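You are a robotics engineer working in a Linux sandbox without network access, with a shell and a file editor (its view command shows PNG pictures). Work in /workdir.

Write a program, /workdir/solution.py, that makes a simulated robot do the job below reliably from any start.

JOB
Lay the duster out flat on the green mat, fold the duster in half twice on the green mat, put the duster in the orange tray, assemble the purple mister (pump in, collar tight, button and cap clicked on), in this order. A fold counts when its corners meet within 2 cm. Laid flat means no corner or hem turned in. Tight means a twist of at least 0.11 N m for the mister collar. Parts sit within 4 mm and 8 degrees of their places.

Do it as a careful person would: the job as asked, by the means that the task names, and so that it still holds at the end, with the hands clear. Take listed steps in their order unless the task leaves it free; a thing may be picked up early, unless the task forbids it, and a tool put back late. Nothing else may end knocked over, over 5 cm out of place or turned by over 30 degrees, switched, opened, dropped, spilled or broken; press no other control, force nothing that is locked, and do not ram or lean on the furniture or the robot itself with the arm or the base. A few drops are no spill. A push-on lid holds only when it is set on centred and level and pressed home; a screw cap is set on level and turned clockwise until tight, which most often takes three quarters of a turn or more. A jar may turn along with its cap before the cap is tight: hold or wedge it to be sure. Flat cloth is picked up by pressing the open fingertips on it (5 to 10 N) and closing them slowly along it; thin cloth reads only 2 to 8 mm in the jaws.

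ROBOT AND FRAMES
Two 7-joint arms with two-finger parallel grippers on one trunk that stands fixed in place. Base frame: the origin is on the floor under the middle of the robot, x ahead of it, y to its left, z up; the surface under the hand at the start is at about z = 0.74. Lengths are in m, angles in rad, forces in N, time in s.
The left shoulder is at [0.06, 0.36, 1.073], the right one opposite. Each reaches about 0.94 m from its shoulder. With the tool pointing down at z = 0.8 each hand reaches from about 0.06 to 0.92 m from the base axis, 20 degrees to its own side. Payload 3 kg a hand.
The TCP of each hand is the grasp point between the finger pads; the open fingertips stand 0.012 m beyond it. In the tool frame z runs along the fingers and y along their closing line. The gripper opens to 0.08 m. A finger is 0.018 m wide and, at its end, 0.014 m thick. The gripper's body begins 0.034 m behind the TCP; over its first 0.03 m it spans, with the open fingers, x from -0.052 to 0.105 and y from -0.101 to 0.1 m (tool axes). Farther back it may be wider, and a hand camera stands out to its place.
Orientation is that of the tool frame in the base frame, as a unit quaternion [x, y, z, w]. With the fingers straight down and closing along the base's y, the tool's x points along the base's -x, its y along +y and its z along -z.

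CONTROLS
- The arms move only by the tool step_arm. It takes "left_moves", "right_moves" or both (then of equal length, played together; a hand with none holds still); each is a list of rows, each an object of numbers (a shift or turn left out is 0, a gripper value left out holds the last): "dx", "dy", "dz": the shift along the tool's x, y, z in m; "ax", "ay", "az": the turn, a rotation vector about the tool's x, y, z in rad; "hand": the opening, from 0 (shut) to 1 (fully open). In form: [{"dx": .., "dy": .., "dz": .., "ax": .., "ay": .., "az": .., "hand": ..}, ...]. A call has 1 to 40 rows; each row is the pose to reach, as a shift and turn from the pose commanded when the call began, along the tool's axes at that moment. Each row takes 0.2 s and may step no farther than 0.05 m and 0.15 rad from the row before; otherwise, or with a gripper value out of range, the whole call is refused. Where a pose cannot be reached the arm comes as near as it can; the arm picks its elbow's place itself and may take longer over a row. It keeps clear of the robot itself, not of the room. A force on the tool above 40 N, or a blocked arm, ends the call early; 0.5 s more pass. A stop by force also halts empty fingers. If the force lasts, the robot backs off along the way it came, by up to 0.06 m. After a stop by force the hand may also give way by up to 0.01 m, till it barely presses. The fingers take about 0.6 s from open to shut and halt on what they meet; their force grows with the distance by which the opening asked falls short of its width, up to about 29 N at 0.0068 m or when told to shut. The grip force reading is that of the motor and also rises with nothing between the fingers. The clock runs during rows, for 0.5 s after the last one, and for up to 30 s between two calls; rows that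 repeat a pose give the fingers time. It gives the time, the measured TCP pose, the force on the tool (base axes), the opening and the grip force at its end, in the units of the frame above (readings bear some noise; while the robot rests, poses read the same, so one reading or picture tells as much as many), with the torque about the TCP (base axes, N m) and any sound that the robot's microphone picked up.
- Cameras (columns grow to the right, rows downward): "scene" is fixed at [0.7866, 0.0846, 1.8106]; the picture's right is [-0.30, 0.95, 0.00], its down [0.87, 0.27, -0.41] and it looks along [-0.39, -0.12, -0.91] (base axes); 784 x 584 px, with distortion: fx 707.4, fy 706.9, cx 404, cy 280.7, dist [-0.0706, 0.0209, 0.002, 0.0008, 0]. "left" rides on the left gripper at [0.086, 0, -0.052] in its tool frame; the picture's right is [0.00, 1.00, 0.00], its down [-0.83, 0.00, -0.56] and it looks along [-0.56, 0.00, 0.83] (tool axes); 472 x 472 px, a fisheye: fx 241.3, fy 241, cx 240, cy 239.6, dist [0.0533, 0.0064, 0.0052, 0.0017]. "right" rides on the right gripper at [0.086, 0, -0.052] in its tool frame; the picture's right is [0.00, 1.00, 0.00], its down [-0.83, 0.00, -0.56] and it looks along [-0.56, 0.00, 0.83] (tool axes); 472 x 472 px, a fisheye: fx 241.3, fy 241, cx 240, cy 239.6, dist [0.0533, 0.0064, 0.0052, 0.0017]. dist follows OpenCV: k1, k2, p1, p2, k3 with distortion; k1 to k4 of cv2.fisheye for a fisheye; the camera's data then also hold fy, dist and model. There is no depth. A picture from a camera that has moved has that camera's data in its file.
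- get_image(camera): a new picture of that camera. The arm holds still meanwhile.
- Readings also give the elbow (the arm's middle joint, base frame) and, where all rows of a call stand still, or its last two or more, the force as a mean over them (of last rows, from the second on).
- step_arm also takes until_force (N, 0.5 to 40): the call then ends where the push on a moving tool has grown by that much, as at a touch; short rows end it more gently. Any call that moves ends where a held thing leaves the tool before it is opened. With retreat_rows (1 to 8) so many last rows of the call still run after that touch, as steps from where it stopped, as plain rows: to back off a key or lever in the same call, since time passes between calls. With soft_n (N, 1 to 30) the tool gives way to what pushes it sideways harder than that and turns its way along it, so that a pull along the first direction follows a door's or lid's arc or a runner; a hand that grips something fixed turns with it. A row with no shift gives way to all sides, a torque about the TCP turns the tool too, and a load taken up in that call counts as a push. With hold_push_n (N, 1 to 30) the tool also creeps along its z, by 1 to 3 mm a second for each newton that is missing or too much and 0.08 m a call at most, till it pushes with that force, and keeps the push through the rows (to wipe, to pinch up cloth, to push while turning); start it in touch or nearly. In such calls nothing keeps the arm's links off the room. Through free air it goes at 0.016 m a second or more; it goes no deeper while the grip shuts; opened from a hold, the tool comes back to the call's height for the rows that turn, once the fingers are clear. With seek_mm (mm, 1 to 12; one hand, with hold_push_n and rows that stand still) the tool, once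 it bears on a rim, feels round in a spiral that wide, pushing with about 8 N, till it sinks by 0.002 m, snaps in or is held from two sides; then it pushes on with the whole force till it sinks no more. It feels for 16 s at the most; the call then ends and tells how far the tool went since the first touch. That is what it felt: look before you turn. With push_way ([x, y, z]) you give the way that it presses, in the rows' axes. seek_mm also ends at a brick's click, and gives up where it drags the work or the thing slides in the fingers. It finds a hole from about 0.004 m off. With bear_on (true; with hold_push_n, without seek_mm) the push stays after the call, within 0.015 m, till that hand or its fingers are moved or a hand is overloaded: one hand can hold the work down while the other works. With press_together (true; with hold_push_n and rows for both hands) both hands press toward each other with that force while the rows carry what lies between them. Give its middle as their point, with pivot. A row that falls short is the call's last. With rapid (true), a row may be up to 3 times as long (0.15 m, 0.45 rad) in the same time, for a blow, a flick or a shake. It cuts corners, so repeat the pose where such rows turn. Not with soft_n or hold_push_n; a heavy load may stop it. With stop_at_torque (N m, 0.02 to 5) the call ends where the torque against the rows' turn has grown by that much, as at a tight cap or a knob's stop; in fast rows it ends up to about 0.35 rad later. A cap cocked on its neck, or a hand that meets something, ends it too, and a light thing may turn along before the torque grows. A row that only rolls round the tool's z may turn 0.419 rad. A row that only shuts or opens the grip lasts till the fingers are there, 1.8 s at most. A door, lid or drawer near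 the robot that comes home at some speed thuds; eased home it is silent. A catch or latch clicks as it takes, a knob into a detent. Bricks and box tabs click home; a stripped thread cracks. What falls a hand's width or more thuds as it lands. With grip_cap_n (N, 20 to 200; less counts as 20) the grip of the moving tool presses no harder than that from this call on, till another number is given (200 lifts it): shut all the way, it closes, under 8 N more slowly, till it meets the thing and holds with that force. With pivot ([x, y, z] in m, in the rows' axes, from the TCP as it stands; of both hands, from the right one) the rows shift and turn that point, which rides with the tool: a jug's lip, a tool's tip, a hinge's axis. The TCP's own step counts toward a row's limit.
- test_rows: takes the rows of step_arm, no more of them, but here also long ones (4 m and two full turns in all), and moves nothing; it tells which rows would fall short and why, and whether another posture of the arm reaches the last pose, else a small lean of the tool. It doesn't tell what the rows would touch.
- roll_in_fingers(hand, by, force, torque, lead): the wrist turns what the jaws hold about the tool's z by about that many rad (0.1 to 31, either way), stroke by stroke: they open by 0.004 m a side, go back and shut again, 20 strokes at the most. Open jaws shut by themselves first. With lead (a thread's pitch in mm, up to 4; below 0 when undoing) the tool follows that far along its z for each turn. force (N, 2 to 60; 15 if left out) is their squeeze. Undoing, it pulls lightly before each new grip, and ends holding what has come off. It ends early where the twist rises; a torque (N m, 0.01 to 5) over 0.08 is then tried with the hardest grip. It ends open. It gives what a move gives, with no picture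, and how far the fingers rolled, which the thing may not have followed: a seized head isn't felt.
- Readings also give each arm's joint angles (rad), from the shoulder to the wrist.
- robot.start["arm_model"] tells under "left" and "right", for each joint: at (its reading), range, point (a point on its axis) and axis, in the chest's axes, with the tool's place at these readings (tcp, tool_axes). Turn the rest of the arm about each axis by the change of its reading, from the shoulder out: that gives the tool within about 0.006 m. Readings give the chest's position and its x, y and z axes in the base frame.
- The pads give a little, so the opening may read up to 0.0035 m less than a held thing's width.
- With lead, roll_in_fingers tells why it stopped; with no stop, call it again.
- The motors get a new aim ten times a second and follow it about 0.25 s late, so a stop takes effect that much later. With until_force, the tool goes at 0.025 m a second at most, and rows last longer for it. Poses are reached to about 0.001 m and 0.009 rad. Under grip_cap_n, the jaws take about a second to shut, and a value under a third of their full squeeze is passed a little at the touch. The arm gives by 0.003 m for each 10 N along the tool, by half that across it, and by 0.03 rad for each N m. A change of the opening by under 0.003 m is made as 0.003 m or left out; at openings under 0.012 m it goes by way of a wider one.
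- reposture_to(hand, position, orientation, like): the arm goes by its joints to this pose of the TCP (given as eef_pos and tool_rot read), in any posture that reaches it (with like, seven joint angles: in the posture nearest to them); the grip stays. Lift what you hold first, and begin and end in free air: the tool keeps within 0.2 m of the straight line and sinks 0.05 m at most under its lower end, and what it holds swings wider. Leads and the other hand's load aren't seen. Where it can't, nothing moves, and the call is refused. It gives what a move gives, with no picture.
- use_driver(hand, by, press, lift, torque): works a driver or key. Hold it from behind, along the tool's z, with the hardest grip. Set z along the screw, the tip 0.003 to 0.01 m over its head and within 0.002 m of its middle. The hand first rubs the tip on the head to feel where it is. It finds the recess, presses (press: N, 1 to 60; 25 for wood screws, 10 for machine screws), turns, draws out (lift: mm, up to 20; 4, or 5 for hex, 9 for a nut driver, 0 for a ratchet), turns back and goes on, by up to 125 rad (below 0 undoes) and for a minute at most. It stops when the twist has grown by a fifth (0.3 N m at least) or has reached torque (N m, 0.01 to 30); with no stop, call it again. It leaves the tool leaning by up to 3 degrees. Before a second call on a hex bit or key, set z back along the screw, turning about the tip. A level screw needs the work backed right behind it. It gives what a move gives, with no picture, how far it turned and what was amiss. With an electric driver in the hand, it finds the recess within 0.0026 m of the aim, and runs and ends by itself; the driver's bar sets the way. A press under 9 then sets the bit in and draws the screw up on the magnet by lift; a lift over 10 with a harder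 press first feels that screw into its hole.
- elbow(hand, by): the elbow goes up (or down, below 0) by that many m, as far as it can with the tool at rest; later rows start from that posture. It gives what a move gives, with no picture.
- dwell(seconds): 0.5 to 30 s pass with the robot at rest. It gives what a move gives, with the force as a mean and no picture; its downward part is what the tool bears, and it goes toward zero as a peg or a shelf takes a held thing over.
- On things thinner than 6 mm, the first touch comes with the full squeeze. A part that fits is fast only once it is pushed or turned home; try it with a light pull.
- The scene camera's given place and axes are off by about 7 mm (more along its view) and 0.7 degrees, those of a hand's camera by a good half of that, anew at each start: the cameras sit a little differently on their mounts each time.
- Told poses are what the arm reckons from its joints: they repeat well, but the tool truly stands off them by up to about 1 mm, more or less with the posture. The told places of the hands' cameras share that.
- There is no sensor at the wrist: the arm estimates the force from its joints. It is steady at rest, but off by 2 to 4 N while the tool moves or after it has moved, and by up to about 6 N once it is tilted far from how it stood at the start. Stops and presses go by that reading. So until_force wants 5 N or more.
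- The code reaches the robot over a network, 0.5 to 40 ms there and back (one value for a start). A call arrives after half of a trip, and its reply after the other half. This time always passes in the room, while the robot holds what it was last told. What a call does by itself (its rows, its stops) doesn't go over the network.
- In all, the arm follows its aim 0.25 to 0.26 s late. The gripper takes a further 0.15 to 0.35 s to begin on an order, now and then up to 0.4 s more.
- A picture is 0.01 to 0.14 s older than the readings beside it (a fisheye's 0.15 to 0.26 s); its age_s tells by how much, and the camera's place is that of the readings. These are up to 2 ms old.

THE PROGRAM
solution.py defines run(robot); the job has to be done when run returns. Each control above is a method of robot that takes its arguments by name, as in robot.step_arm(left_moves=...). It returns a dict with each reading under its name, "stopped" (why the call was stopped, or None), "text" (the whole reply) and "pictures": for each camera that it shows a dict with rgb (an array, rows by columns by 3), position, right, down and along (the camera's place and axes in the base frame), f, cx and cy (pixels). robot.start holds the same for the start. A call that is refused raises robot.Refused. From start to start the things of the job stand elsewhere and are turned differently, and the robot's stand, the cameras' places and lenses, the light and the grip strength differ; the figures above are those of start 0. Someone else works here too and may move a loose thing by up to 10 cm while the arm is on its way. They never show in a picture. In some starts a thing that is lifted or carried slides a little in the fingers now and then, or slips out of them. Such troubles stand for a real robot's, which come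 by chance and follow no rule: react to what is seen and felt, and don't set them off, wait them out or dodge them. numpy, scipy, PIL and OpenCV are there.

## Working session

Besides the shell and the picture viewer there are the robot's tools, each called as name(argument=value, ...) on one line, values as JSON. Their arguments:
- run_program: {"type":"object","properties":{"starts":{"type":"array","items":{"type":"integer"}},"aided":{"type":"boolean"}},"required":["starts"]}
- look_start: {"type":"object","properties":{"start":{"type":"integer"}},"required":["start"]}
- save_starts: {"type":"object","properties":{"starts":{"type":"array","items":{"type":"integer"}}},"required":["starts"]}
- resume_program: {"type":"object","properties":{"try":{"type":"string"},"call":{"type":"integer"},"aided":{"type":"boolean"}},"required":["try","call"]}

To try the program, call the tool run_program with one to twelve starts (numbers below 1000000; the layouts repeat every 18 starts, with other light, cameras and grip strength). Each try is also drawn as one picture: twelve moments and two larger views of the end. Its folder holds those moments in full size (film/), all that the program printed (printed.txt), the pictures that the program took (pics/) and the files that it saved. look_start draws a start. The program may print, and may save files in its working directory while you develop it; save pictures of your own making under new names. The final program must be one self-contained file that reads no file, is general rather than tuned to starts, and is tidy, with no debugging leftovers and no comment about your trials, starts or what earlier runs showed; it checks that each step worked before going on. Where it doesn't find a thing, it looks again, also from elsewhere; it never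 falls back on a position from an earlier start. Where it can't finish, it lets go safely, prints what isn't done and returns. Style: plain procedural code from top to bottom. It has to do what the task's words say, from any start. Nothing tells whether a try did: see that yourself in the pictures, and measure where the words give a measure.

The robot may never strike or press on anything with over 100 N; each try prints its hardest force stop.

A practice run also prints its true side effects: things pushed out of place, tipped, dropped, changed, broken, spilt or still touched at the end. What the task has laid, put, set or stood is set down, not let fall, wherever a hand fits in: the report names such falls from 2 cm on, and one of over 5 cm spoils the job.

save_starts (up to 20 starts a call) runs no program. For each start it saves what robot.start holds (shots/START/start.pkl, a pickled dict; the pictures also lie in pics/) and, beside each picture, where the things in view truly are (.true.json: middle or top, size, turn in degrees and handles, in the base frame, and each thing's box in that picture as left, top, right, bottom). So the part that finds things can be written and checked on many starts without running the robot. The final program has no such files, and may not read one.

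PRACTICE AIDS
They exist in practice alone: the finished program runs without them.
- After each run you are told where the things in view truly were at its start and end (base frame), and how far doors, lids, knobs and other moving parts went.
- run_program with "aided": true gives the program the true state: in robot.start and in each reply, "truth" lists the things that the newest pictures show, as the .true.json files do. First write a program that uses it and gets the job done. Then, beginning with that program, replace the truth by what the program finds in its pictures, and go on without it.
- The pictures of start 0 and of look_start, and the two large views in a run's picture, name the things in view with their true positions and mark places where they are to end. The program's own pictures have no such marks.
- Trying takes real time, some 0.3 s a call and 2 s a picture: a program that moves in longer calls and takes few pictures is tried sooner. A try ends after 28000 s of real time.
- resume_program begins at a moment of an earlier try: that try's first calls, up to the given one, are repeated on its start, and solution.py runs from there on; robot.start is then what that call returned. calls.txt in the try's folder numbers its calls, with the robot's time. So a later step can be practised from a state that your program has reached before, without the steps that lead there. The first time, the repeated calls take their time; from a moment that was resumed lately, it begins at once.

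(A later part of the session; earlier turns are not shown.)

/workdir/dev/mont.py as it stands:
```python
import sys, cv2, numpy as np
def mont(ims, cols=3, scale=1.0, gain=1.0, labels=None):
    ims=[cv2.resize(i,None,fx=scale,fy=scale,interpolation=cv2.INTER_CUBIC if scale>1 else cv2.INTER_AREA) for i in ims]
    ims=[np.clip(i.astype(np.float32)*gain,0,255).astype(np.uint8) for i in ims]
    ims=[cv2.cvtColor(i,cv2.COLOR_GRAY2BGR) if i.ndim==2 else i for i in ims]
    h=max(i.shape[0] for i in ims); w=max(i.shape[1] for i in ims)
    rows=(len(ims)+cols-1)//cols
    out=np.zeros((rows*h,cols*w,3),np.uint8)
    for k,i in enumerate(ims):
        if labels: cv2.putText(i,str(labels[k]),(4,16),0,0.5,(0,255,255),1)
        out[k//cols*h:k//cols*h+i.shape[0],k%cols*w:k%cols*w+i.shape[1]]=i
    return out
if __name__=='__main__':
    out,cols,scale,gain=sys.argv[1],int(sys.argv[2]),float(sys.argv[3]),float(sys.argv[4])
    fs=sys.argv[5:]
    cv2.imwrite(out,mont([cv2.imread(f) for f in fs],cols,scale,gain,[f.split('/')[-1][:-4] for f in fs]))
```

```bash
cd /workdir; cat src/20_camera.py src/30_mat.py src/40_cloth_see.py; cat dev/show.py dev/mh.py
```

```text
# ---------------------------------------------------------------- cameras

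def picture(camera):
    shot = dict(order("get_image", camera=camera)["pictures"][camera], camera=camera)
    if camera in HANDS:
        shot["opening"] = opening(camera)
        shot["holding"] = now[camera + "_finger_force"] > 8
        shot["tool"] = tool(camera)
    keep_picture(shot)  #dev
    return shot


def viewpoint(shot, mount=None):
    """The camera's place and its axes (as rows), with the measured error of its mount taken out."""
    if mount is None:
        mount = now.get("mount", {}).get(shot["camera"], np.zeros(6))
    u, _, v = np.linalg.svd(np.array([shot["right"], shot["down"], shot["along"]], float))
    return shot["position"] + mount[:3] @ u @ v, turned(mount[3:]) @ u @ v


def fisheye_angle(angle, k):
    square = angle * angle
    return angle * (1 + square * (k[0] + square * (k[1] + square * (k[2] + square * k[3]))))


def project(shot, points, mount=None):
    place, rows = viewpoint(shot, mount)
    local = (np.asarray(points, float) - place) @ rows.T
    radius = np.hypot(local[..., 0], local[..., 1]) + 1e-12
    scale = fisheye_angle(np.arctan2(radius, local[..., 2]), shot["dist"]) / radius
    return np.stack([shot["f"] * scale * local[..., 0] + shot["cx"], shot["fy"] * scale * local[..., 1] + shot["cy"]], -1)


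def rays(shot, pixels, mount=None):
    flat = (np.asarray(pixels, float) - [shot["cx"], shot["cy"]]) / [shot["f"], shot["fy"]]
    radius = np.linalg.norm(flat, axis=-1) + 1e-12
    table = np.linspace(0.0, 1.6, 400)
    angle = np.interp(radius, fisheye_angle(table, shot["dist"]), table)
    local = np.concatenate([flat * (np.sin(angle) / radius)[..., None], np.cos(angle)[..., None]], -1)
    return local @ viewpoint(shot, mount)[1]


def on_level(shot, pixels, z, mount=None):
    place, way = viewpoint(shot, mount)[0], rays(shot, pixels, mount)
    return place + way * ((z - place[2]) / np.minimum(way[..., 2], -1e-3))[..., None]


def in_sight(shot, pixels):
    """Which pixels lie inside the lens's circle and are not covered by the hand's own body or fingers."""
    x, y = (pixels[..., 0] - shot["cx"]), (pixels[..., 1] - shot["cy"])
    size = shot["rgb"].shape
    inside = (np.abs(pixels - [size[1] / 2, size[0] / 2]) < np.array([size[1], size[0]]) / 2 - 3).all(-1)
    x, y = x / shot["f"], y / shot["fy"]
    gap = 8.6 * shot["opening"] / 2
    finger = (y > 0.21) & (np.abs(x) > gap + (0.1 if shot.get("holding") else -0.06)) & (np.abs(x) < gap + 0.22 + 0.85 * (y - 0.21))
    return inside & (np.hypot(x, y) < 1.12) & (y < 0.62 - 0.16 * x * x) & ~finger


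def sample(image, pixels):
    flat = np.asarray(pixels, np.float32).reshape(-1, pixels.shape[-2], 2)
    values = cv2.remap(image, flat[..., 0], flat[..., 1], cv2.INTER_LINEAR, borderMode=cv2.BORDER_REPLICATE)
    return values.reshape(pixels.shape[:-1] + image.shape[2:])


def top_view(shot, centre, half, z, cell=0.001):
    """The picture laid out on a level: rows run along x and columns along y."""
    line = np.arange(-half + cell / 2, half, cell)
    x, y = np.meshgrid(centre[0] + line, centre[1] + line, indexing="ij")
    pixels = project(shot, np.stack([x, y, np.full_like(x, z)], -1))
    return {"rgb": sample(shot["rgb"].astype(np.float32), pixels), "seen": in_sight(shot, pixels),
            "origin": np.array([x[0, 0], y[0, 0]]), "cell": cell}


def to_world(view, cells):
    """From (column, row) of a top view to (x, y)."""
    return view["origin"] + np.asarray(cells, float)[..., ::-1] * view["cell"]


def to_cells(view, points):
    return ((np.asarray(points, float)[..., :2] - view["origin"]) / view["cell"])[..., ::-1]


def tints(rgb, blur=1.0):
    """Redness and blueness against green, and brightness, all as logarithms."""
    logs = np.log(cv2.GaussianBlur(rgb.astype(np.float32), (0, 0), blur) + 4.0)
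    return logs[..., 0] - logs[..., 1], logs[..., 2] - logs[..., 1], logs.mean(-1)


def disc(radius):
    return cv2.getStructuringElement(cv2.MORPH_ELLIPSE, (2 * radius + 1, 2 * radius + 1))


def opened(mask, radius):
    return cv2.morphologyEx(mask.astype(np.uint8), cv2.MORPH_OPEN, disc(radius)) > 0


def closed(mask, radius):
    return cv2.morphologyEx(mask.astype(np.uint8), cv2.MORPH_CLOSE, disc(radius)) > 0


def grown(mask, radius):
    return cv2.dilate(mask.astype(np.uint8), disc(radius)) > 0


def patches(mask, least=1):
    """The connected parts of a mask, the largest first."""
    count, labels, stats, _ = cv2.connectedComponentsWithStats(mask.astype(np.uint8))
    ranked = sorted(range(1, count), key=lambda i: -stats[i, cv2.CC_STAT_AREA])
    return [labels == i for i in ranked[:12] if stats[i, cv2.CC_STAT_AREA] >= least]


def outline(mask):
    found = cv2.findContours(mask.astype(np.uint8), cv2.RETR_EXTERNAL, cv2.CHAIN_APPROX_NONE)[0]
    return max(found, key=len)[:, 0].astype(np.float32)


def view_pose(hand, xy, height, yaw=0.0, pitch=0.35, ahead=0.0):
    """The pose that puts the hand's camera at this height, over xy or so far short of it."""
    q = pose(np.asarray(xy)[:2] - ahead * heading(yaw), height, yaw, pitch)
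    return leaned_to_reach(hand, shifted(q, -axes(q) @ [0.086, 0.0, -0.052]))


def look_from(hand, q):
    travel({hand: q}, widths={hand: FULL_OPEN}, rest=1)
    return picture(hand)


# ---------------------------------------------------------------- the mat, and the cameras' mounts
# The mat is [x, y, yaw, half its side].

MAT_TOP = TABLE + 0.003
MAT_HALF = 0.195


def rough_mat(shots):
    green = None
    for shot in shots:
        view = top_view(shot, [0.6, 0.1], 0.6, MAT_TOP, 0.004)
        red, blue, _ = tints(view["rgb"])
        mask = opened((red < -0.35) & (blue < 0.02) & (blue > red) & view["seen"], 2)
        green = mask if green is None else green | mask
    for patch in patches(green, 2000):
        box = to_world(view, cv2.boxPoints(cv2.minAreaRect(outline(patch))))
        sides = np.linalg.norm(box - np.roll(box, 1, 0), axis=1)
        if np.abs(sides - 2 * MAT_HALF).max() < 0.05:
            return np.r_[box.mean(0), wrap(4 * bearing(box[1] - box[0])) / 4, MAT_HALF]
    return None


def mat_edge_pixels(shot, mat, mount, reach):
    """Where green gives way to the table in the picture: a list of pixels for each side of the mat."""
    found = []
    steps = np.linspace(-reach, reach, int(4 * reach) + 1)
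    image = shot["rgb"].astype(np.float32)
    for side in range(4):
        out = heading(mat[2] + side * np.pi / 2)
        line = mat[:2] + mat[3] * out + np.outer(np.linspace(-0.17, 0.17, 50), [-out[1], out[0]])
        middle, beyond, beside = (project(shot, np.c_[line + by, np.full(len(line), MAT_TOP)], mount)
                                  for by in (0.0, 0.002 * out, 0.002 * np.array([-out[1], out[0]])))
        along = (beside - middle) / np.linalg.norm(beside - middle, axis=1, keepdims=True)
        across = along[:, ::-1] * [1, -1]
        across *= np.sign((across * (beyond - middle)).sum(1))[:, None]
        probes = middle[:, None] + steps[None, :, None] * across[:, None]
        colours = sum(sample(image, probes + k * along[:, None]) for k in (-1.5, 0.0, 1.5)) / 3
        inner, outer = colours[:, :3].mean(1) + 4, colours[:, -3:].mean(1) + 4
        share = ((colours + 4 - inner[:, None]) * (outer - inner)[:, None]).sum(2) / (((outer - inner) ** 2).sum(1)[:, None] + 1)
        good = in_sight(shot, probes).all(1) & (inner[:, 0] < 0.75 * inner[:, 1]) & (outer[:, 0] > 1.5 * inner[:, 0])
        good &= (np.abs(np.log(outer[:, 0] / outer[:, 1])) < 0.2) & (np.abs(np.diff(share > 0.5, axis=1)).sum(1) == 1)
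        pixels = []
        for i in np.flatnonzero(good):
            k = int(np.argmax(share[i] > 0.5))
            pixels.append(middle[i] + across[i] * np.interp(0.5, share[i, k - 1:k + 1], steps[k - 1:k + 1]) if k else middle[i])
        found.append(np.reshape(pixels, (-1, 2)))
    return found


def fit_mat_and_mounts(shots, mat):
    """The mat's edges, seen from several poses, tell where it lies and how each camera truly sits on its hand."""
    def mount_of(values, shot):
        return values[4:10] if shot["camera"] == "left" else values[10:16]

    def misses(values):
        parts = [values[4:] / np.tile([0.004] * 3 + [0.007] * 3, 2), [(values[3] - MAT_HALF) / 0.001]]
        for shot, sides in zip(shots, edges):
            for side, pixels in enumerate(sides):
                if len(pixels):
                    out = heading(values[2] + side * np.pi / 2)
                    outside = (shot["position"][:2] - mat[:2]) @ out > MAT_HALF
                    points = on_level(shot, pixels, TABLE if outside else MAT_TOP, mount_of(values, shot))
                    sight = points - shot["position"]
                    slant = np.hypot(sight[:, :2] @ out, sight[:, 2]) / np.abs(sight[:, 2])
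                    parts.append(((points[:, :2] - values[:2]) @ out - values[3]) / (0.003 * slant * np.linalg.norm(sight, axis=1)))
        return np.concatenate(parts)

    values = np.r_[mat, np.zeros(12)]
    for reach in (18, 8, 4):
        edges = [mat_edge_pixels(shot, values[:4], mount_of(values, shot), reach) for shot in shots]
        fit = least_squares(misses, values, loss="soft_l1", x_scale=0.005, max_nfev=12)
        values = fit.x
    log("mat", values[:4].round(4), "mounts", values[4:10].round(4), values[10:].round(4), "points", [sum(map(len, e)) for e in edges], "rms", np.sqrt(np.mean(fit.fun ** 2)).round(2))  #dev
    now["mat"] = values[:4]
    now["mount"] = {"left": values[4:10], "right": values[10:]}


def measure_table_colour(shots):
    """Each camera has its own colour cast: note how it shows the table beside the mat."""
    found = {hand: [] for hand in HANDS}
    for shot in shots:
        pixels = np.stack(np.meshgrid(*map(np.arange, shot["rgb"].shape[1::-1])), -1)
        places = on_level(shot, pixels, TABLE)
        found[shot["camera"]].append(np.stack(tints(shot["rgb"], 0.7), -1)[on_mat(places, -0.018) & ~on_mat(places, -0.005) & in_sight(shot, pixels)])
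    now["cream"] = {hand: np.median(np.concatenate(found[hand]), 0) for hand in HANDS}


def find_mat(start):
    shots = [dict(start["pictures"][hand], camera=hand, opening=opening(hand)) for hand in HANDS]
    for spot in ([0.55, 0.12], [0.65, 0.25], [0.5, -0.05], None):
        mat = rough_mat(shots)
        if mat is not None or spot is None:
            break
        travel({"right": parking("right")})
        shots = [look_from("left", view_pose("left", spot, 1.2))]
    if mat is None:
        return False
    now["mat"] = mat
    shots = []
    for hand, other in (("right", "left"), ("left", "right")):
        travel({other: parking(other)})
        near = mat[:2] + ([-0.08, -0.08] if hand == "right" else [-0.03, 0.0])
        for height, yaw, pitch in ((0.99, 2.6, 0.45), (1.12, 1.4, 0.1), (0.95, 0.7, 0.6), (1.15, 0.0, 0.3)):
            shots.append(look_from(hand, view_pose(hand, near, height, -SIDE[hand] * yaw, pitch)))
    fit_mat_and_mounts(shots, mat)
    measure_table_colour(shots)
    return True


# ---------------------------------------------------------------- seeing the duster

def on_mat(points, margin=0.0):
    mat = now["mat"]
    offset = np.asarray(points)[..., :2] - mat[:2]
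    return np.maximum(np.abs(offset @ heading(mat[2])), np.abs(offset @ heading(mat[2] + np.pi / 2))) < mat[3] - margin


def cell_places(view):
    return to_world(view, np.stack(np.meshgrid(*map(np.arange, view["seen"].shape[::-1])), -1))


def cloth_view(shot, centre=None, z=MAT_TOP + 0.002):
    """A top view with the duster's mask, or None where it isn't to be seen."""
    view = top_view(shot, now["mat"][:2] if centre is None else centre, 0.29, z)
    red, blue, light = tints(view["rgb"])
    mat = on_mat(cell_places(view), 0.004) & view["seen"]
    green = mat & (red < -0.35)
    bare = np.median(red[green]) if green.sum() > 500 else -0.65
    dyed = opened((red > 0.3) & (blue > -0.2) & (blue < 0.25) & view["seen"], 1)
    woven = closed(dyed, 14)
    mask = opened(np.where(mat, (red > 0.55 * bare) & (blue < 0.3) & grown(dyed, 24), woven), 2)
    found = [p for p in patches(mask, 3000) if (p & dyed).sum() > 0.35 * p.sum()]
    if not found:
        return None
    view.update(mask=ndimage.binary_fill_holes(found[0]), red=red, light=light)
    return view


def cloth_rim(view):
    """The outline, counter-clockwise, with a point every millimetre."""
    rim = to_world(view, ndimage.gaussian_filter1d(outline(view["mask"]), 2.0, axis=0, mode="wrap"))
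    rim = rim if cv2.contourArea(rim.astype(np.float32), True) > 0 else rim[::-1]
    run = np.r_[0.0, np.cumsum(np.linalg.norm(np.diff(rim, axis=0), axis=1))]
    return np.stack([np.interp(np.arange(0.0, run[-1], 0.001), run, rim[:, k]) for k in (0, 1)], 1)


def cloth_tips(view, most=99):
    """The outline's tips, counter-clockwise: where their two edges would meet, the ways along these, and the outline to the next tip.
    Where there are too many, those are left out that add the least to the area between them."""
    rim = cloth_rim(view)
    ahead, behind = np.roll(rim, -35, 0) - rim, np.roll(rim, 35, 0) - rim
    angles = (np.arctan2(behind[:, 1], behind[:, 0]) - np.arctan2(ahead[:, 1], ahead[:, 0])) % (2 * np.pi)
    found = np.flatnonzero((angles == ndimage.minimum_filter1d(angles, 70, mode="wrap")) & (angles < 2.25))
    while len(found) > most:
        found = np.delete(found, np.argmax([cv2.contourArea(np.delete(rim[found], i, 0).astype(np.float32)) for i in range(len(found))]))
    tips = []
    for index, following in zip(found, np.r_[found[1:], found[:1] + len(rim)]):
        runs = [rim[(index + way * np.arange(14, 72)) % len(rim)] for way in (1, -1)]
        ways = [np.linalg.svd(run - run.mean(0), full_matrices=False)[2][0] for run in runs]
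        ways = [way * np.sign(way @ (run[-1] - run[0])) for way, run in zip(ways, runs)]
        steps = np.linalg.lstsq(np.c_[ways[0], -ways[1]], runs[1].mean(0) - runs[0].mean(0), rcond=None)[0]
        meeting = runs[0].mean(0) + steps[0] * ways[0]
        blunt = np.linalg.norm(meeting - rim[index])
        tips.append({"at": meeting if blunt < 0.02 else rim[index], "end": rim[index], "ahead": ways[0], "behind": ways[1],
                     "blunt": blunt, "angle": (bearing(ways[1]) - bearing(ways[0])) % (2 * np.pi), "edge": rim[np.arange(index, following) % len(rim)]})
    return tips


def is_corner(tip, leeway=1.0):
    return abs(tip["angle"] - np.pi / 2) < 0.3 * leeway and tip["blunt"] < 0.012 * leeway


def cloth_edges(view, most=99):
    """The edges from tip to tip: both tips, the length, how far the outline strays from it, and the way into the cloth."""
    tips = cloth_tips(view, most)
    edges = []
    for first, second in zip(tips, tips[1:] + tips[:1]):
        inward = bearing(second["at"] - first["at"]) + np.pi / 2
        edges.append({"tips": (first, second), "length": np.linalg.norm(second["at"] - first["at"]), "inward": wrap(inward),
                      "stray": np.abs((first["edge"] - first["at"]) @ heading(inward)).max()})
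    return edges


def edge_middle(edge):
    """The point of the outline halfway between the edge's tips."""
    first, second = (tip["at"] for tip in edge["tips"])
    line = edge["tips"][0]["edge"]
    return line[np.argmin(np.abs((line - (first + second) / 2) @ (second - first)))]


def cloth_area(view):
    return view["mask"].sum() * view["cell"] ** 2


def show(v,tag='flat?'):
    if v is None: log('LOOK',now['npic'],tag,'call',now['calls'],'t',now['time'],0); return
    log('LOOK',now['npic'],tag,'call',now['calls'],'t',now['time'],round(cloth_area(v)/0.09,3),[(int(e['length']*1000),int(e['stray']*1000)) for e in cloth_edges(v)],truth('duster'))
def gaps(way):
    c=np.array(truth('duster')['own_corners']); m=c.mean(0)
    return 'along',((c-m)[:,:2]@heading(way)*1000).round(),'across',((c-m)[:,:2]@heading(way+np.pi/2)*1000).round(),'max',round(1000*max(np.linalg.norm(a-b) for a in c for b in c))
NAME={'bottle':'mister bottle','pump':'mister pump','collar':'mister collar','button':'spray button','cap':'mister cap'}
OFF={'bottle':0.0625,'pump':0.052,'collar':-0.003,'button':0,'cap':0}
def error_of(kind,part):
    kind=kind.split()[0]; t=truth(NAME[kind])
    return None if t is None else ((part[:3]-OFF[kind]*part[3:]-t['centre'])*1000).round(1)
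def check_held(hand,kind,held,tag):
    if not now.get('truth'): return
    shot=picture(hand); t=truth(NAME[kind]); b=truth('mister bottle'); p=truth('mister pump')
    part=out_of_hand(tool(hand),held); e=error_of(kind,part)
    seen,share=fit_part([shot],kind,part,(0.003,0.003,0.003,0.1),(6,3,2,1.5))
    log(tag,kind,'p%d'%now['npic'],'call',now['calls'],'err(tool)',None if e is None else (e@axes(tool(hand))).round(1),'seen',((into_hand(tool(hand),seen)-held)*[1000,1000,1000,57,57,57]).round(1),round(share,2),'true',t and (t['centre'],t['tilt']),'bottle',b and b['centre'][:2],'pump',p and p['centre'])
def in_tool(hand,kind,part):
    e=error_of(kind,part)
    return None if e is None else (e@axes(tool(hand))).round(1)
def keep_note(**k):
    pickle.dump(k,open(f"n{now['npic']:03d}.pkl",'wb'))
def true_offset(kind):
    t=truth(NAME[kind]); b=truth('mister bottle'); p=truth('mister pump')
    if t is None or b is None: return None
    return ((np.array(t['centre'])-b['centre'])[:2]*1000).round(1), t['centre'][2], t['tilt'], 'bottle', b['centre'][:2], b['tilt'], 'pump', p and (((np.array(p['centre'])-b['centre'])[:2]*1000).round(1), p['tilt'])
def dev_stage():
    view=look_at_duster(); pts=cell_places(view)[view['mask']][::20]
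    c=[at_mat(x,y) for x in np.arange(-0.15,0.16,0.03) for y in np.arange(-0.13,0.14,0.03)]
    c=[p for p in c if 0.42<p[0]<0.62 and p[1]<0.2]
    now['stage']=max(c,key=lambda p:min(np.linalg.norm(pts-p,axis=1).min(),0.11)-0.1*p[1])
    log('STAGE',now['stage'],np.linalg.norm(pts-now['stage'],axis=1).min())
```

```bash
cd /workdir; sed -n 955,1010p runs/035_start6/solution.py; echo ------; grep -n "def fold_again" -A40 runs/051_start9/solution.py | head -70
```

```text
def fold_once(view):
    left, right, across = middle_line(view, 0.0)
    poses = {"left": pinch_pose("left", left - 0.017 * across, [bearing(-across)]),
             "right": pinch_pose("right", right + 0.017 * across, [bearing(across)])}
    return pinch(poses, FIRM, 0.045) and hang_and_lay_back(hands_apart() - 0.006, at_mat(-0.025, -0.005), np.pi / 4, (0.1, 0.1), 2)


def fold_again(view):
    """A pinch takes the top layer only. So the right hand lifts the first fold, which raises a ridge of both layers for the left hand."""
    left, right, across = middle_line(view, -np.pi / 4)
    ridge = pinch_pose("left", left - 0.018 * across, [bearing(-across)], (-0.55,))
    fold = pinch_pose("right", right + 0.012 * across, [bearing(across)], (-0.33,))
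    if ridge is None or fold is None:
        return False
    if travel({"left": shifted(ridge, np.r_[0.04 * across, 0.06]), "right": shifted(fold, [0, 0, 0.06])}, widths={"left": 0.07}):
        return False
    if not pinch({"right": fold}, FIRM, 0.045) or creep("right", shifted(fold, [0, 0, 0.072])):
        return False
    if creep("left", shifted(ridge, [0, 0, 0.06]), shifted(ridge, [0, 0, 0.021]), rest=1):
        return False
    if now.get("peek"): picture("left")  #dev
    set_jaws({"left": 0.0})
    if now.get("peek"): picture("left")  #dev
    span = hands_apart() - 0.003
    return holding(HANDS) and hang_and_lay_back(span, at_mat(0.0, 0.0), -np.pi / 4, (-0.2, -0.33), 4)


# ---------------------------------------------------------------- the tray

TRAY_SIDE, TRAY_RIM, TRAY_FLOOR = 0.21, 0.775, 0.744


def look_for_tray():
    """The tray's middle and turn, or None."""
    spots = [at_mat(0.12, -0.3), at_mat(0.0, -0.5), at_mat(0.15, -0.55), at_mat(0.1, 0.0)]
    for _ in range(6):
        spot = spots.pop(0) if spots else None
        if spot is None:
            break
        view = top_view(look_from("right", view_pose("right", spot, 1.15, 0.0, 0.28, 0.07)), spot, 0.4, TRAY_RIM, 0.002)
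        red, blue, _ = tints(view["rgb"])
        for patch in patches(opened((red > 0.28) & (blue < -0.55) & view["seen"], 4), 1500)[:1]:
            box = to_world(view, cv2.boxPoints(cv2.minAreaRect(outline(patch))))
            log("TRAYBOX", now["npic"], box.mean(0), np.linalg.norm(box - np.roll(box, 1, 0), axis=1), truth("duster tray"))  #dev
            if np.abs(np.linalg.norm(box - np.roll(box, 1, 0), axis=1) - TRAY_SIDE).max() < 0.014:
                return box.mean(0), wrap(4 * bearing(box[1] - box[0])) / 4
            spots.insert(0, box.mean(0))
    return None


def carry_to_tray(view):
    """The right hand's fingers slide along the mat from both sides of the open corner, and so take all four layers.
    The duster is peeled off the mat and drawn onto the tray's floor, from corner to corner."""
    travel({"left": parking("left")})
------
1026:def fold_again(view):
1027-    """A pinch takes the top layer only. So the right hand lifts the first fold, which raises a ridge of both layers for the left hand."""
1028-    left, right, across = middle_line(view, -np.pi / 4)
1029-    ridge = pinch_pose("left", left - 0.018 * across, [bearing(-across)], (-0.55,))
1030-    fold = pinch_pose("right", right + 0.012 * across, [bearing(across)], (-0.33,))
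1031-    if ridge is None or fold is None:
1032-        return False
1033-    if travel({"left": shifted(ridge, np.r_[0.04 * across, 0.06]), "right": shifted(fold, [0, 0, 0.06])}, widths={"left": 0.07}):
1034-        return False
1035-    if not pinch({"right": fold}, FIRM, 0.045) or creep("right", shifted(fold, [0, 0, 0.072])):
1036-        return False
1037-    if creep("left", shifted(ridge, [0, 0, 0.06]), shifted(ridge, [0, 0, 0.021]), rest=1):
1038-        return False
1039-    if now.get("peek"): picture("left")  #dev
1040-    set_jaws({"left": 0.0})
1041-    if now.get("peek"): picture("left")  #dev
1042-    span = hands_apart() - 0.003
1043-    middle = at_mat(np.clip(now["tray"][0][0] - now["mat"][0] - 0.17, -0.03, 0.05), -0.02)
1044-    way = bearing(now["tray"][0] - middle) + np.pi / 4
1045-    return holding(HANDS) and hang_and_lay(span, middle, way, way, (-0.2, -0.33), 4)
1046-
1047-
1048-# ---------------------------------------------------------------- the tray
1049-
1050-TRAY_SIDE, TRAY_RIM, TRAY_FLOOR = 0.21, 0.775, 0.744
1051-
1052-
1053-def look_for_tray():
1054-    """The tray's middle and turn, or None."""
1055-    spots = [at_mat(0.12, -0.3), at_mat(0.0, -0.5), at_mat(0.15, -0.55), at_mat(0.1, 0.0)]
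1056-    for _ in range(6):
1057-        spot = spots.pop(0) if spots else None
1058-        if spot is None:
1059-            break
1060-        view = top_view(look_from("right", view_pose("right", spot, 1.15, 0.0, 0.28, 0.07)), spot, 0.4, TRAY_RIM, 0.002)
1061-        red, blue, _ = tints(view["rgb"])
1062-        for patch in patches(opened((red > 0.28) & (blue < -0.55) & view["seen"], 4), 1500)[:1]:
1063-            box = to_world(view, cv2.boxPoints(cv2.minAreaRect(outline(patch))))
1064-            log("TRAYBOX", now["npic"], box.mean(0), np.linalg.norm(box - np.roll(box, 1, 0), axis=1), truth("duster tray"))  #dev
1065-            if np.abs(np.linalg.norm(box - np.roll(box, 1, 0), axis=1) - TRAY_SIDE).max() < 0.014:
1066-                return box.mean(0), wrap(4 * bearing(box[1] - box[0])) / 4
```

```bash
cd /workdir; cat dev/t30.py; cat dev/off.py; cat dev/raw.py; grep -n "image\|LOOK\|RESULT\|HANGS\|NECK" runs/051_start9/log.txt | cut -c1-200 | head -40; ls runs | tail -15
```

```text
exec(open('/workdir/dev/off.py').read())
run=sys.argv[1]; ims=[]; z=float(sys.argv[4]); cols=int(sys.argv[5])
for n in map(int,sys.argv[2].split(',')):
    p=load(run,n); im=p['rgb'].astype(np.float32)
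    im=(255*(np.clip(im/np.percentile(im,98),0,1))**0.6)
    x0,x1,y0,y1=map(int,sys.argv[3].split(','))
    im=bgr(im)[y0:y1,x0:x1][::-1,::-1]
    ims.append(cv2.resize(im,None,fx=z,fy=z,interpolation=cv2.INTER_CUBIC))
while len(ims)%cols: ims.append(ims[0]*0)
cv2.imwrite("/workdir/v/a.png",np.vstack([np.hstack(ims[i:i+cols]) for i in range(0,len(ims),cols)]))
"""exec this for offline work"""
import sys, glob
sys.path.insert(0, '/workdir/dev')
exec(open('/workdir/dev/devhead.py').read() + ''.join(open(f).read() for f in sorted(glob.glob('/workdir/src/*.py'))))
from mont import mont
def log(*a): print(*a)
np.set_printoptions(suppress=True, linewidth=200)
def load(run, n):
    p = pickle.load(open(f'/workdir/runs/{run}/p{n:03d}.pkl', 'rb'))
    if p.get('mount'): now['mount'] = p['mount']
    if p.get('mat') is not None: now['mat'] = p['mat']
    if p.get('mount'): get_cream(run, p)
    now['truth'] = p.get('truth') or []
    return p
def bgr(rgb, gain=1.0): return np.ascontiguousarray(np.clip(rgb[..., ::-1] * float(gain), 0, 255).astype(np.uint8))
exec(open('/workdir/dev/off.py').read())
# raw.py cols scale flip run:n,n ...
ims=[];lab=[]
for a in sys.argv[4:]:
    run,ns=a.split(':')
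    for n in ns.split(','):
        if not os.path.exists(f'/workdir/runs/{run}/p{int(n):03d}.pkl'): continue
        p=load(run,int(n)); im=bgr(p['rgb'],min(2.0,210/np.percentile(p['rgb'],97)))
        d=truth('duster')
        if d and p['camera']!='scene':
            for i,c in enumerate(d['own_corners']):
                q=project(p,np.array(c)); 
                if np.abs(q).max()<2000: cv2.circle(im,tuple(int(x) for x in q),4,[(255,255,0),(0,255,255),(255,0,0),(0,255,0)][i],-1)
        if sys.argv[3]=='1': im=np.ascontiguousarray(im[::-1,::-1])
        ims.append(im); lab.append(f'{run[9:]}:{n}')
cv2.imwrite('/workdir/v/a.png',mont(ims,int(sys.argv[1]),float(sys.argv[2]),1,lab))
5:#5 image right -> p001
9:#8 image right -> p002
12:#11 image right -> p003
18:#16 image left -> p004
19:LOOK 4 flat? call 16 t 250.1 0.977 [(304, 4), (303, 2), (295, 8), (296, 16)] {'name': 'duster', 'centre': [0.611, 0.131, 0.746], 'corners': [[0.466, 0.276, 0.744], [0.462, -0.014, 0.744], [0.758, -
44:#37 image left -> p005
45:LOOK 5 fold1 call 37 t 285.7 0.52 [(305, 3), (154, 3), (306, 3), (152, 3)] {'name': 'duster', 'centre': [0.607, 0.12, 0.746], 'corners': [[0.448, 0.171, 0.752], [0.659, -0.039, 0.752], [0.761, 0.06
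46:RESULT fold1 5 call 37 [5. 5. 5. 5.] along [ 3. -2. -1. -0.] across [-147. -149.  148.  147.] max 297
75:#62 image left -> p006
76:LOOK 6 fold2 call 62 t 326.0 0.344 [(259, 70), (155, 2), (138, 17), (88, 13)] {'name': 'duster', 'centre': [0.568, 0.066, 0.755], 'corners': [[0.475, 0.053, 0.76], [0.61, 0.002, 0.754], [0.688, 0.1
77:RESULT fold2 6 call 62 along [ -7.  38. -20. -11.] across [ 62. -75. -47.  60.] max 144
86:#70 image right -> p007
88:#72 image right -> p008
91:#74 image right -> p009
101:#83 image right -> p010
102:RESULT tray 10 along [-48.  95.   5. -51.] across [  72. -120.  -26.   73.] max 242 {'name': 'duster', 'centre': [0.772, -0.154, 0.758], 'corners': [[0.661, -0.073, 0.747], [0.693, -0.214, 0.757],
050_start25
050_start31
050_start35
050_start4
050_start6
050_start9
051_start9
052_start14
053_start9
054_start9
055_start9
056_start9
057_start9
058_start9
059_start9
```

```bash
cd /workdir; for r in 053 054 055; do echo $r; grep -n "image\|TENT\|NECK" runs/${r}_start9/log.txt | cut -c1-120 | head -30; done; python3 dev/raw.py 4 0.72 1 053_start9:3,4,5,6,7,8,9,10,11,12,13,14
```

```text
053
1:#1 image left -> p001
27:#22 image left -> p002
32:#26 image left -> p003
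39:#32 image left -> p004
40:TENT 0.04 4 0.0021 {'name': 'duster', 'centre': [0.6, 0.115, 0.753], 'corners': [[0.449, 0.147, 0.745], [0.638, -0.03
42:#34 image left -> p005
43:TENT 0.072 5 0.0021 {'name': 'duster', 'centre': [0.593, 0.11, 0.764], 'corners': [[0.453, 0.128, 0.747], [0.619, -0.
45:#36 image left -> p006
46:TENT 0.09 6 0.0021 {'name': 'duster', 'centre': [0.589, 0.105, 0.772], 'corners': [[0.457, 0.113, 0.753], [0.61, -0.0
48:#38 image left -> p007
49:TENT 0.105 7 0.0021 {'name': 'duster', 'centre': [0.587, 0.102, 0.779], 'corners': [[0.466, 0.1, 0.755], [0.597, -0.0
51:#40 image left -> p008
52:TENT 0.12 8 0.0021 {'name': 'duster', 'centre': [0.582, 0.098, 0.787], 'corners': [[0.488, 0.079, 0.75], [0.593, -0.0
54:#42 image left -> p009
55:TENT 0.135 9 0.0021 {'name': 'duster', 'centre': [0.579, 0.092, 0.797], 'corners': [[0.487, 0.071, 0.768], [0.609, -0
56:#43 image right -> p010
58:#45 image left -> p011
59:TENT 0.1 11 0.0021 {'name': 'duster', 'centre': [0.576, 0.087, 0.772], 'corners': [[0.494, 0.063, 0.75], [0.599, -0.0
61:#47 image left -> p012
62:TENT 0.07 12 0.0021 {'name': 'duster', 'centre': [0.575, 0.085, 0.762], 'corners': [[0.493, 0.113, 0.749], [0.585, -0
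054
1:#1 image left -> p001
27:#22 image left -> p002
32:#26 image left -> p003
39:#32 image left -> p004
40:TENT 0.06 4 0.0019 {'name': 'duster', 'centre': [0.597, 0.11, 0.759], 'corners': [[0.451, 0.133, 0.751], [0.633, -0.0
42:#34 image left -> p005
43:TENT 0.06 5 0.0019 {'name': 'duster', 'centre': [0.594, 0.107, 0.759], 'corners': [[0.448, 0.13, 0.75], [0.631, -0.03
45:#36 image left -> p006
46:TENT 0.06 6 0.0019 {'name': 'duster', 'centre': [0.59, 0.104, 0.759], 'corners': [[0.446, 0.125, 0.751], [0.63, -0.03
48:#38 image left -> p007
49:TENT 0.08 7 0.0019 {'name': 'duster', 'centre': [0.585, 0.099, 0.767], 'corners': [[0.447, 0.106, 0.755], [0.623, -0.
51:#40 image left -> p008
52:TENT 0.08 8 0.0019 {'name': 'duster', 'centre': [0.573, 0.088, 0.767], 'corners': [[0.437, 0.097, 0.754], [0.617, -0.
54:#42 image left -> p009
55:TENT 0.08 9 0.0019 {'name': 'duster', 'centre': [0.575, 0.089, 0.766], 'corners': [[0.438, 0.097, 0.754], [0.616, -0.
055
1:#1 image left -> p001
27:#22 image left -> p002
38:#31 image left -> p003
39:TENT 3 {'name': 'duster', 'centre': [0.592, 0.107, 0.755], 'corners': [[0.448, 0.128, 0.744], [0.626, -0.036, 0.753],
41:#33 image left -> p004
43:#35 image left -> p005
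44:NECK 5 0.0038 {'name': 'duster', 'centre': [0.596, 0.105, 0.754], 'corners': [[0.455, 0.135, 0.753], [0.629, -0.035, 
52:#40 image left -> p006
53:#41 image right -> p007
64:#52 image left -> p008
75:#60 image right -> p009
77:#62 image right -> p010
80:#64 image right -> p011
90:#73 image right -> p012
```

View /workdir/v/a.png

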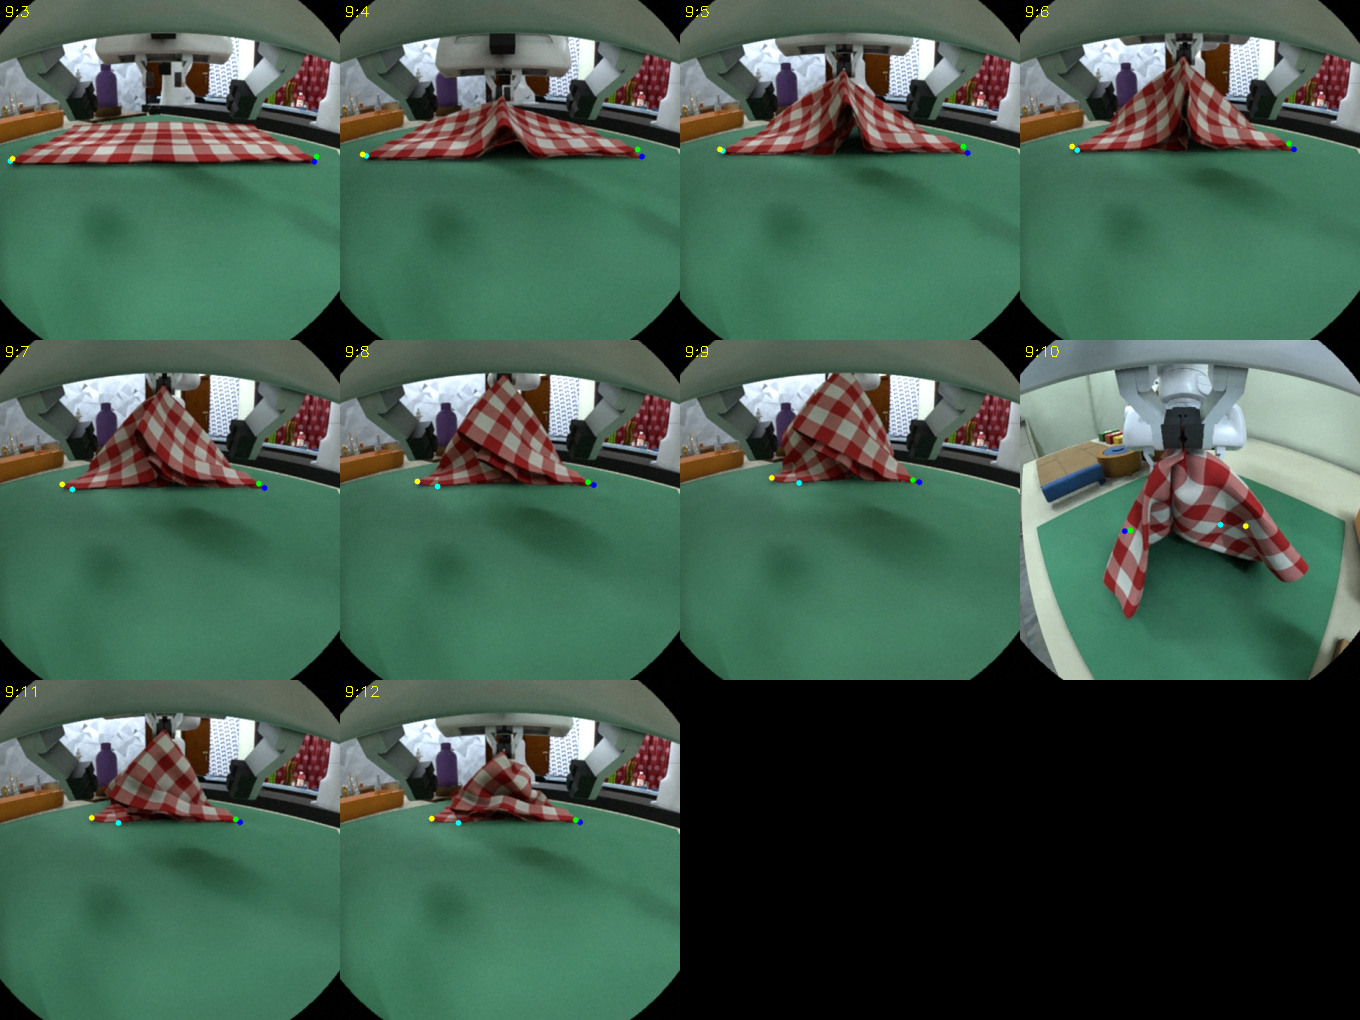

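```bash
cd /workdir; python3 dev/t30.py 053_start9 3,4,5,6 130,350,230,400 3 2
```

```text
(no output)
```

View /workdir/v/a.png

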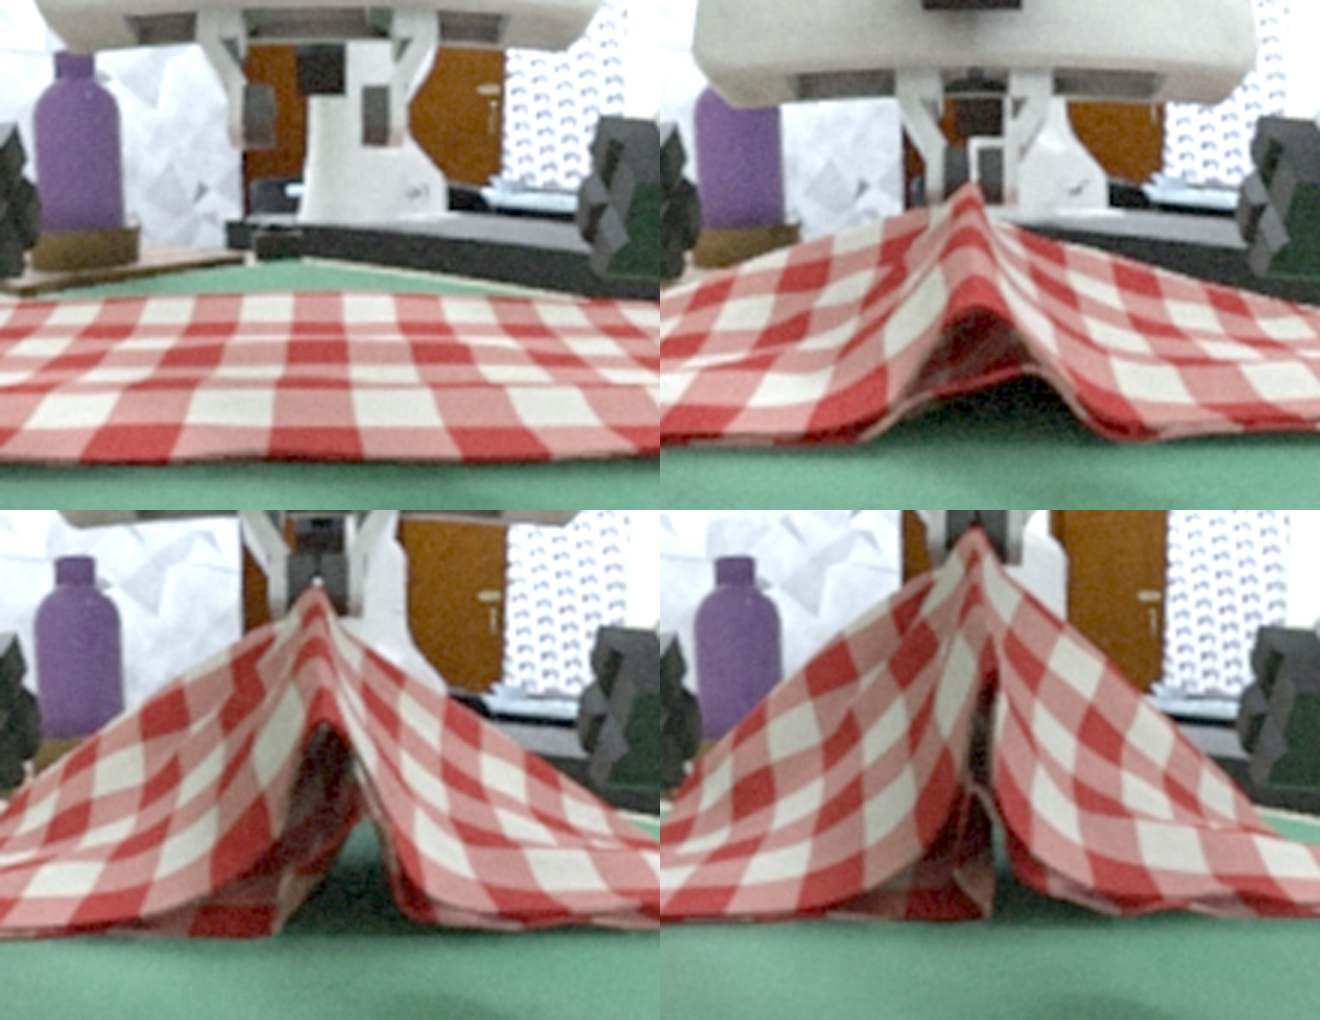

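```bash
cd /workdir; ls runs | grep -E "^02[89]|^03[0-5]"; sed -n '/^def quick\|^def run/,$p' runs/029_start6/solution.py | head -70; grep -n "image\|SCOOP\|RESULT" runs/029_start6/log.txt | cut -c1-150
```

```text
028_start6
029_start6
030_start6
031_start6
032_start6
033_start6
034_start6
035_start6
def run(robot):
    begin(robot); restore('026_start6',5); now['bottle']=at_mat(-0.085,-0.256)
    v=look_at_duster(); show(v,'fold1')
    es=cloth_edges(v,4); e=max(es,key=lambda e:e['length']); f=min(es,key=lambda x:np.cos(x['inward']-e['inward']))
    q=pose(at_mat(0.1,0.14),0.765,-0.8); travel({'left':q},0.86,{'left':0.05},rest=1)
    set_jaws({'left':0.05},3,hold_push_n=8); log('TRY bare',tool('left')[2],now['left_force'])
    for E,s,roll,w,gap,z in ((e,0.1,0.0,0.06,0.006,0.755),(e,-0.1,0.1,0.06,0.006,0.7555),(e,0.0,0.05,0.06,0.006,0.755),(f,0.07,0.0,0.06,0.006,0.755),(f,-0.07,0.08,0.06,0.006,0.7555)):
        mid=(E['tips'][0]['at']+E['tips'][1]['at'])/2; n=heading(E['inward']); t=heading(E['inward']+np.pi/2)
        sign=1 if E is e else -1
        q=unwound('left',pose(mid+s*t+(w/2-gap)*n,z,E['inward']+sign*np.pi/2,0.0,sign*roll))
        travel({'left':shifted(q,[0,0,0.03])},0.86,{'left':w},rest=1)
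        creep('left',shifted(q,[0,0,0.012]))
        c0=corners()
        for _ in range(4):
            if opening('left')>0.014: press_along({'left':q},0.005)
            a=(tool('left')[2].round(4),now['left_force'][2])
            if not set_jaws({'left':0.0})['stopped']: break
        b=(tool('left')[2].round(4),now['left_force'][2],opening('left'))
        creep('left',shifted(tool('left'),[0,0,0.03])); c2=corners(); w2=opening('left'); picture('left')
        creep('left',shifted(q,[0,0,0.012])); set_jaws({'left':w}); creep('left',shifted(q,[0,0,0.04]))
        log('TRY',s,roll,a,b,w2,'moved',(np.linalg.norm(c2-c0,axis=1)*1000).round())
    show(look_at_duster())
5:#5 image left -> p001
18:#16 image left -> p002
30:#27 image left -> p003
42:#38 image left -> p004
54:#49 image left -> p005
66:#60 image left -> p006
76:#69 image left -> p007
```

```bash
cd /workdir; grep "TRY" runs/029_start6/log.txt | cut -c1-200; python3 dev/raw.py 4 0.72 1 029_start6:1,2,3,4,5,6,7
```

```text
TRY bare 0.7595 [-0.5, 1.2, 0.9]
TRY 0.1 0.0 (np.float64(0.7569), 5.1) (np.float64(0.7573), 6.0, 0.0077) 0.0036 moved [ 7. 29. 43.  8.]
TRY -0.1 0.1 (np.float64(0.7593), 11.3) (np.float64(0.7572), 25.0, 0.0031) 0.0031 moved [36.  9.  5. 26.]
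TRY 0.0 0.05 (np.float64(0.7584), 6.7) (np.float64(0.7582), 8.3, 0.0079) 0.0038 moved [4. 7. 4. 0.]
TRY 0.07 0.0 (np.float64(0.757), 2.3) (np.float64(0.757), 4.2, 0.0019) 0.0019 moved [31.  4.  1.  6.]
TRY -0.07 0.08 (np.float64(0.7586), 7.1) (np.float64(0.7568), 4.7, 0.0) 0.0 moved [1. 1. 0. 0.]
```

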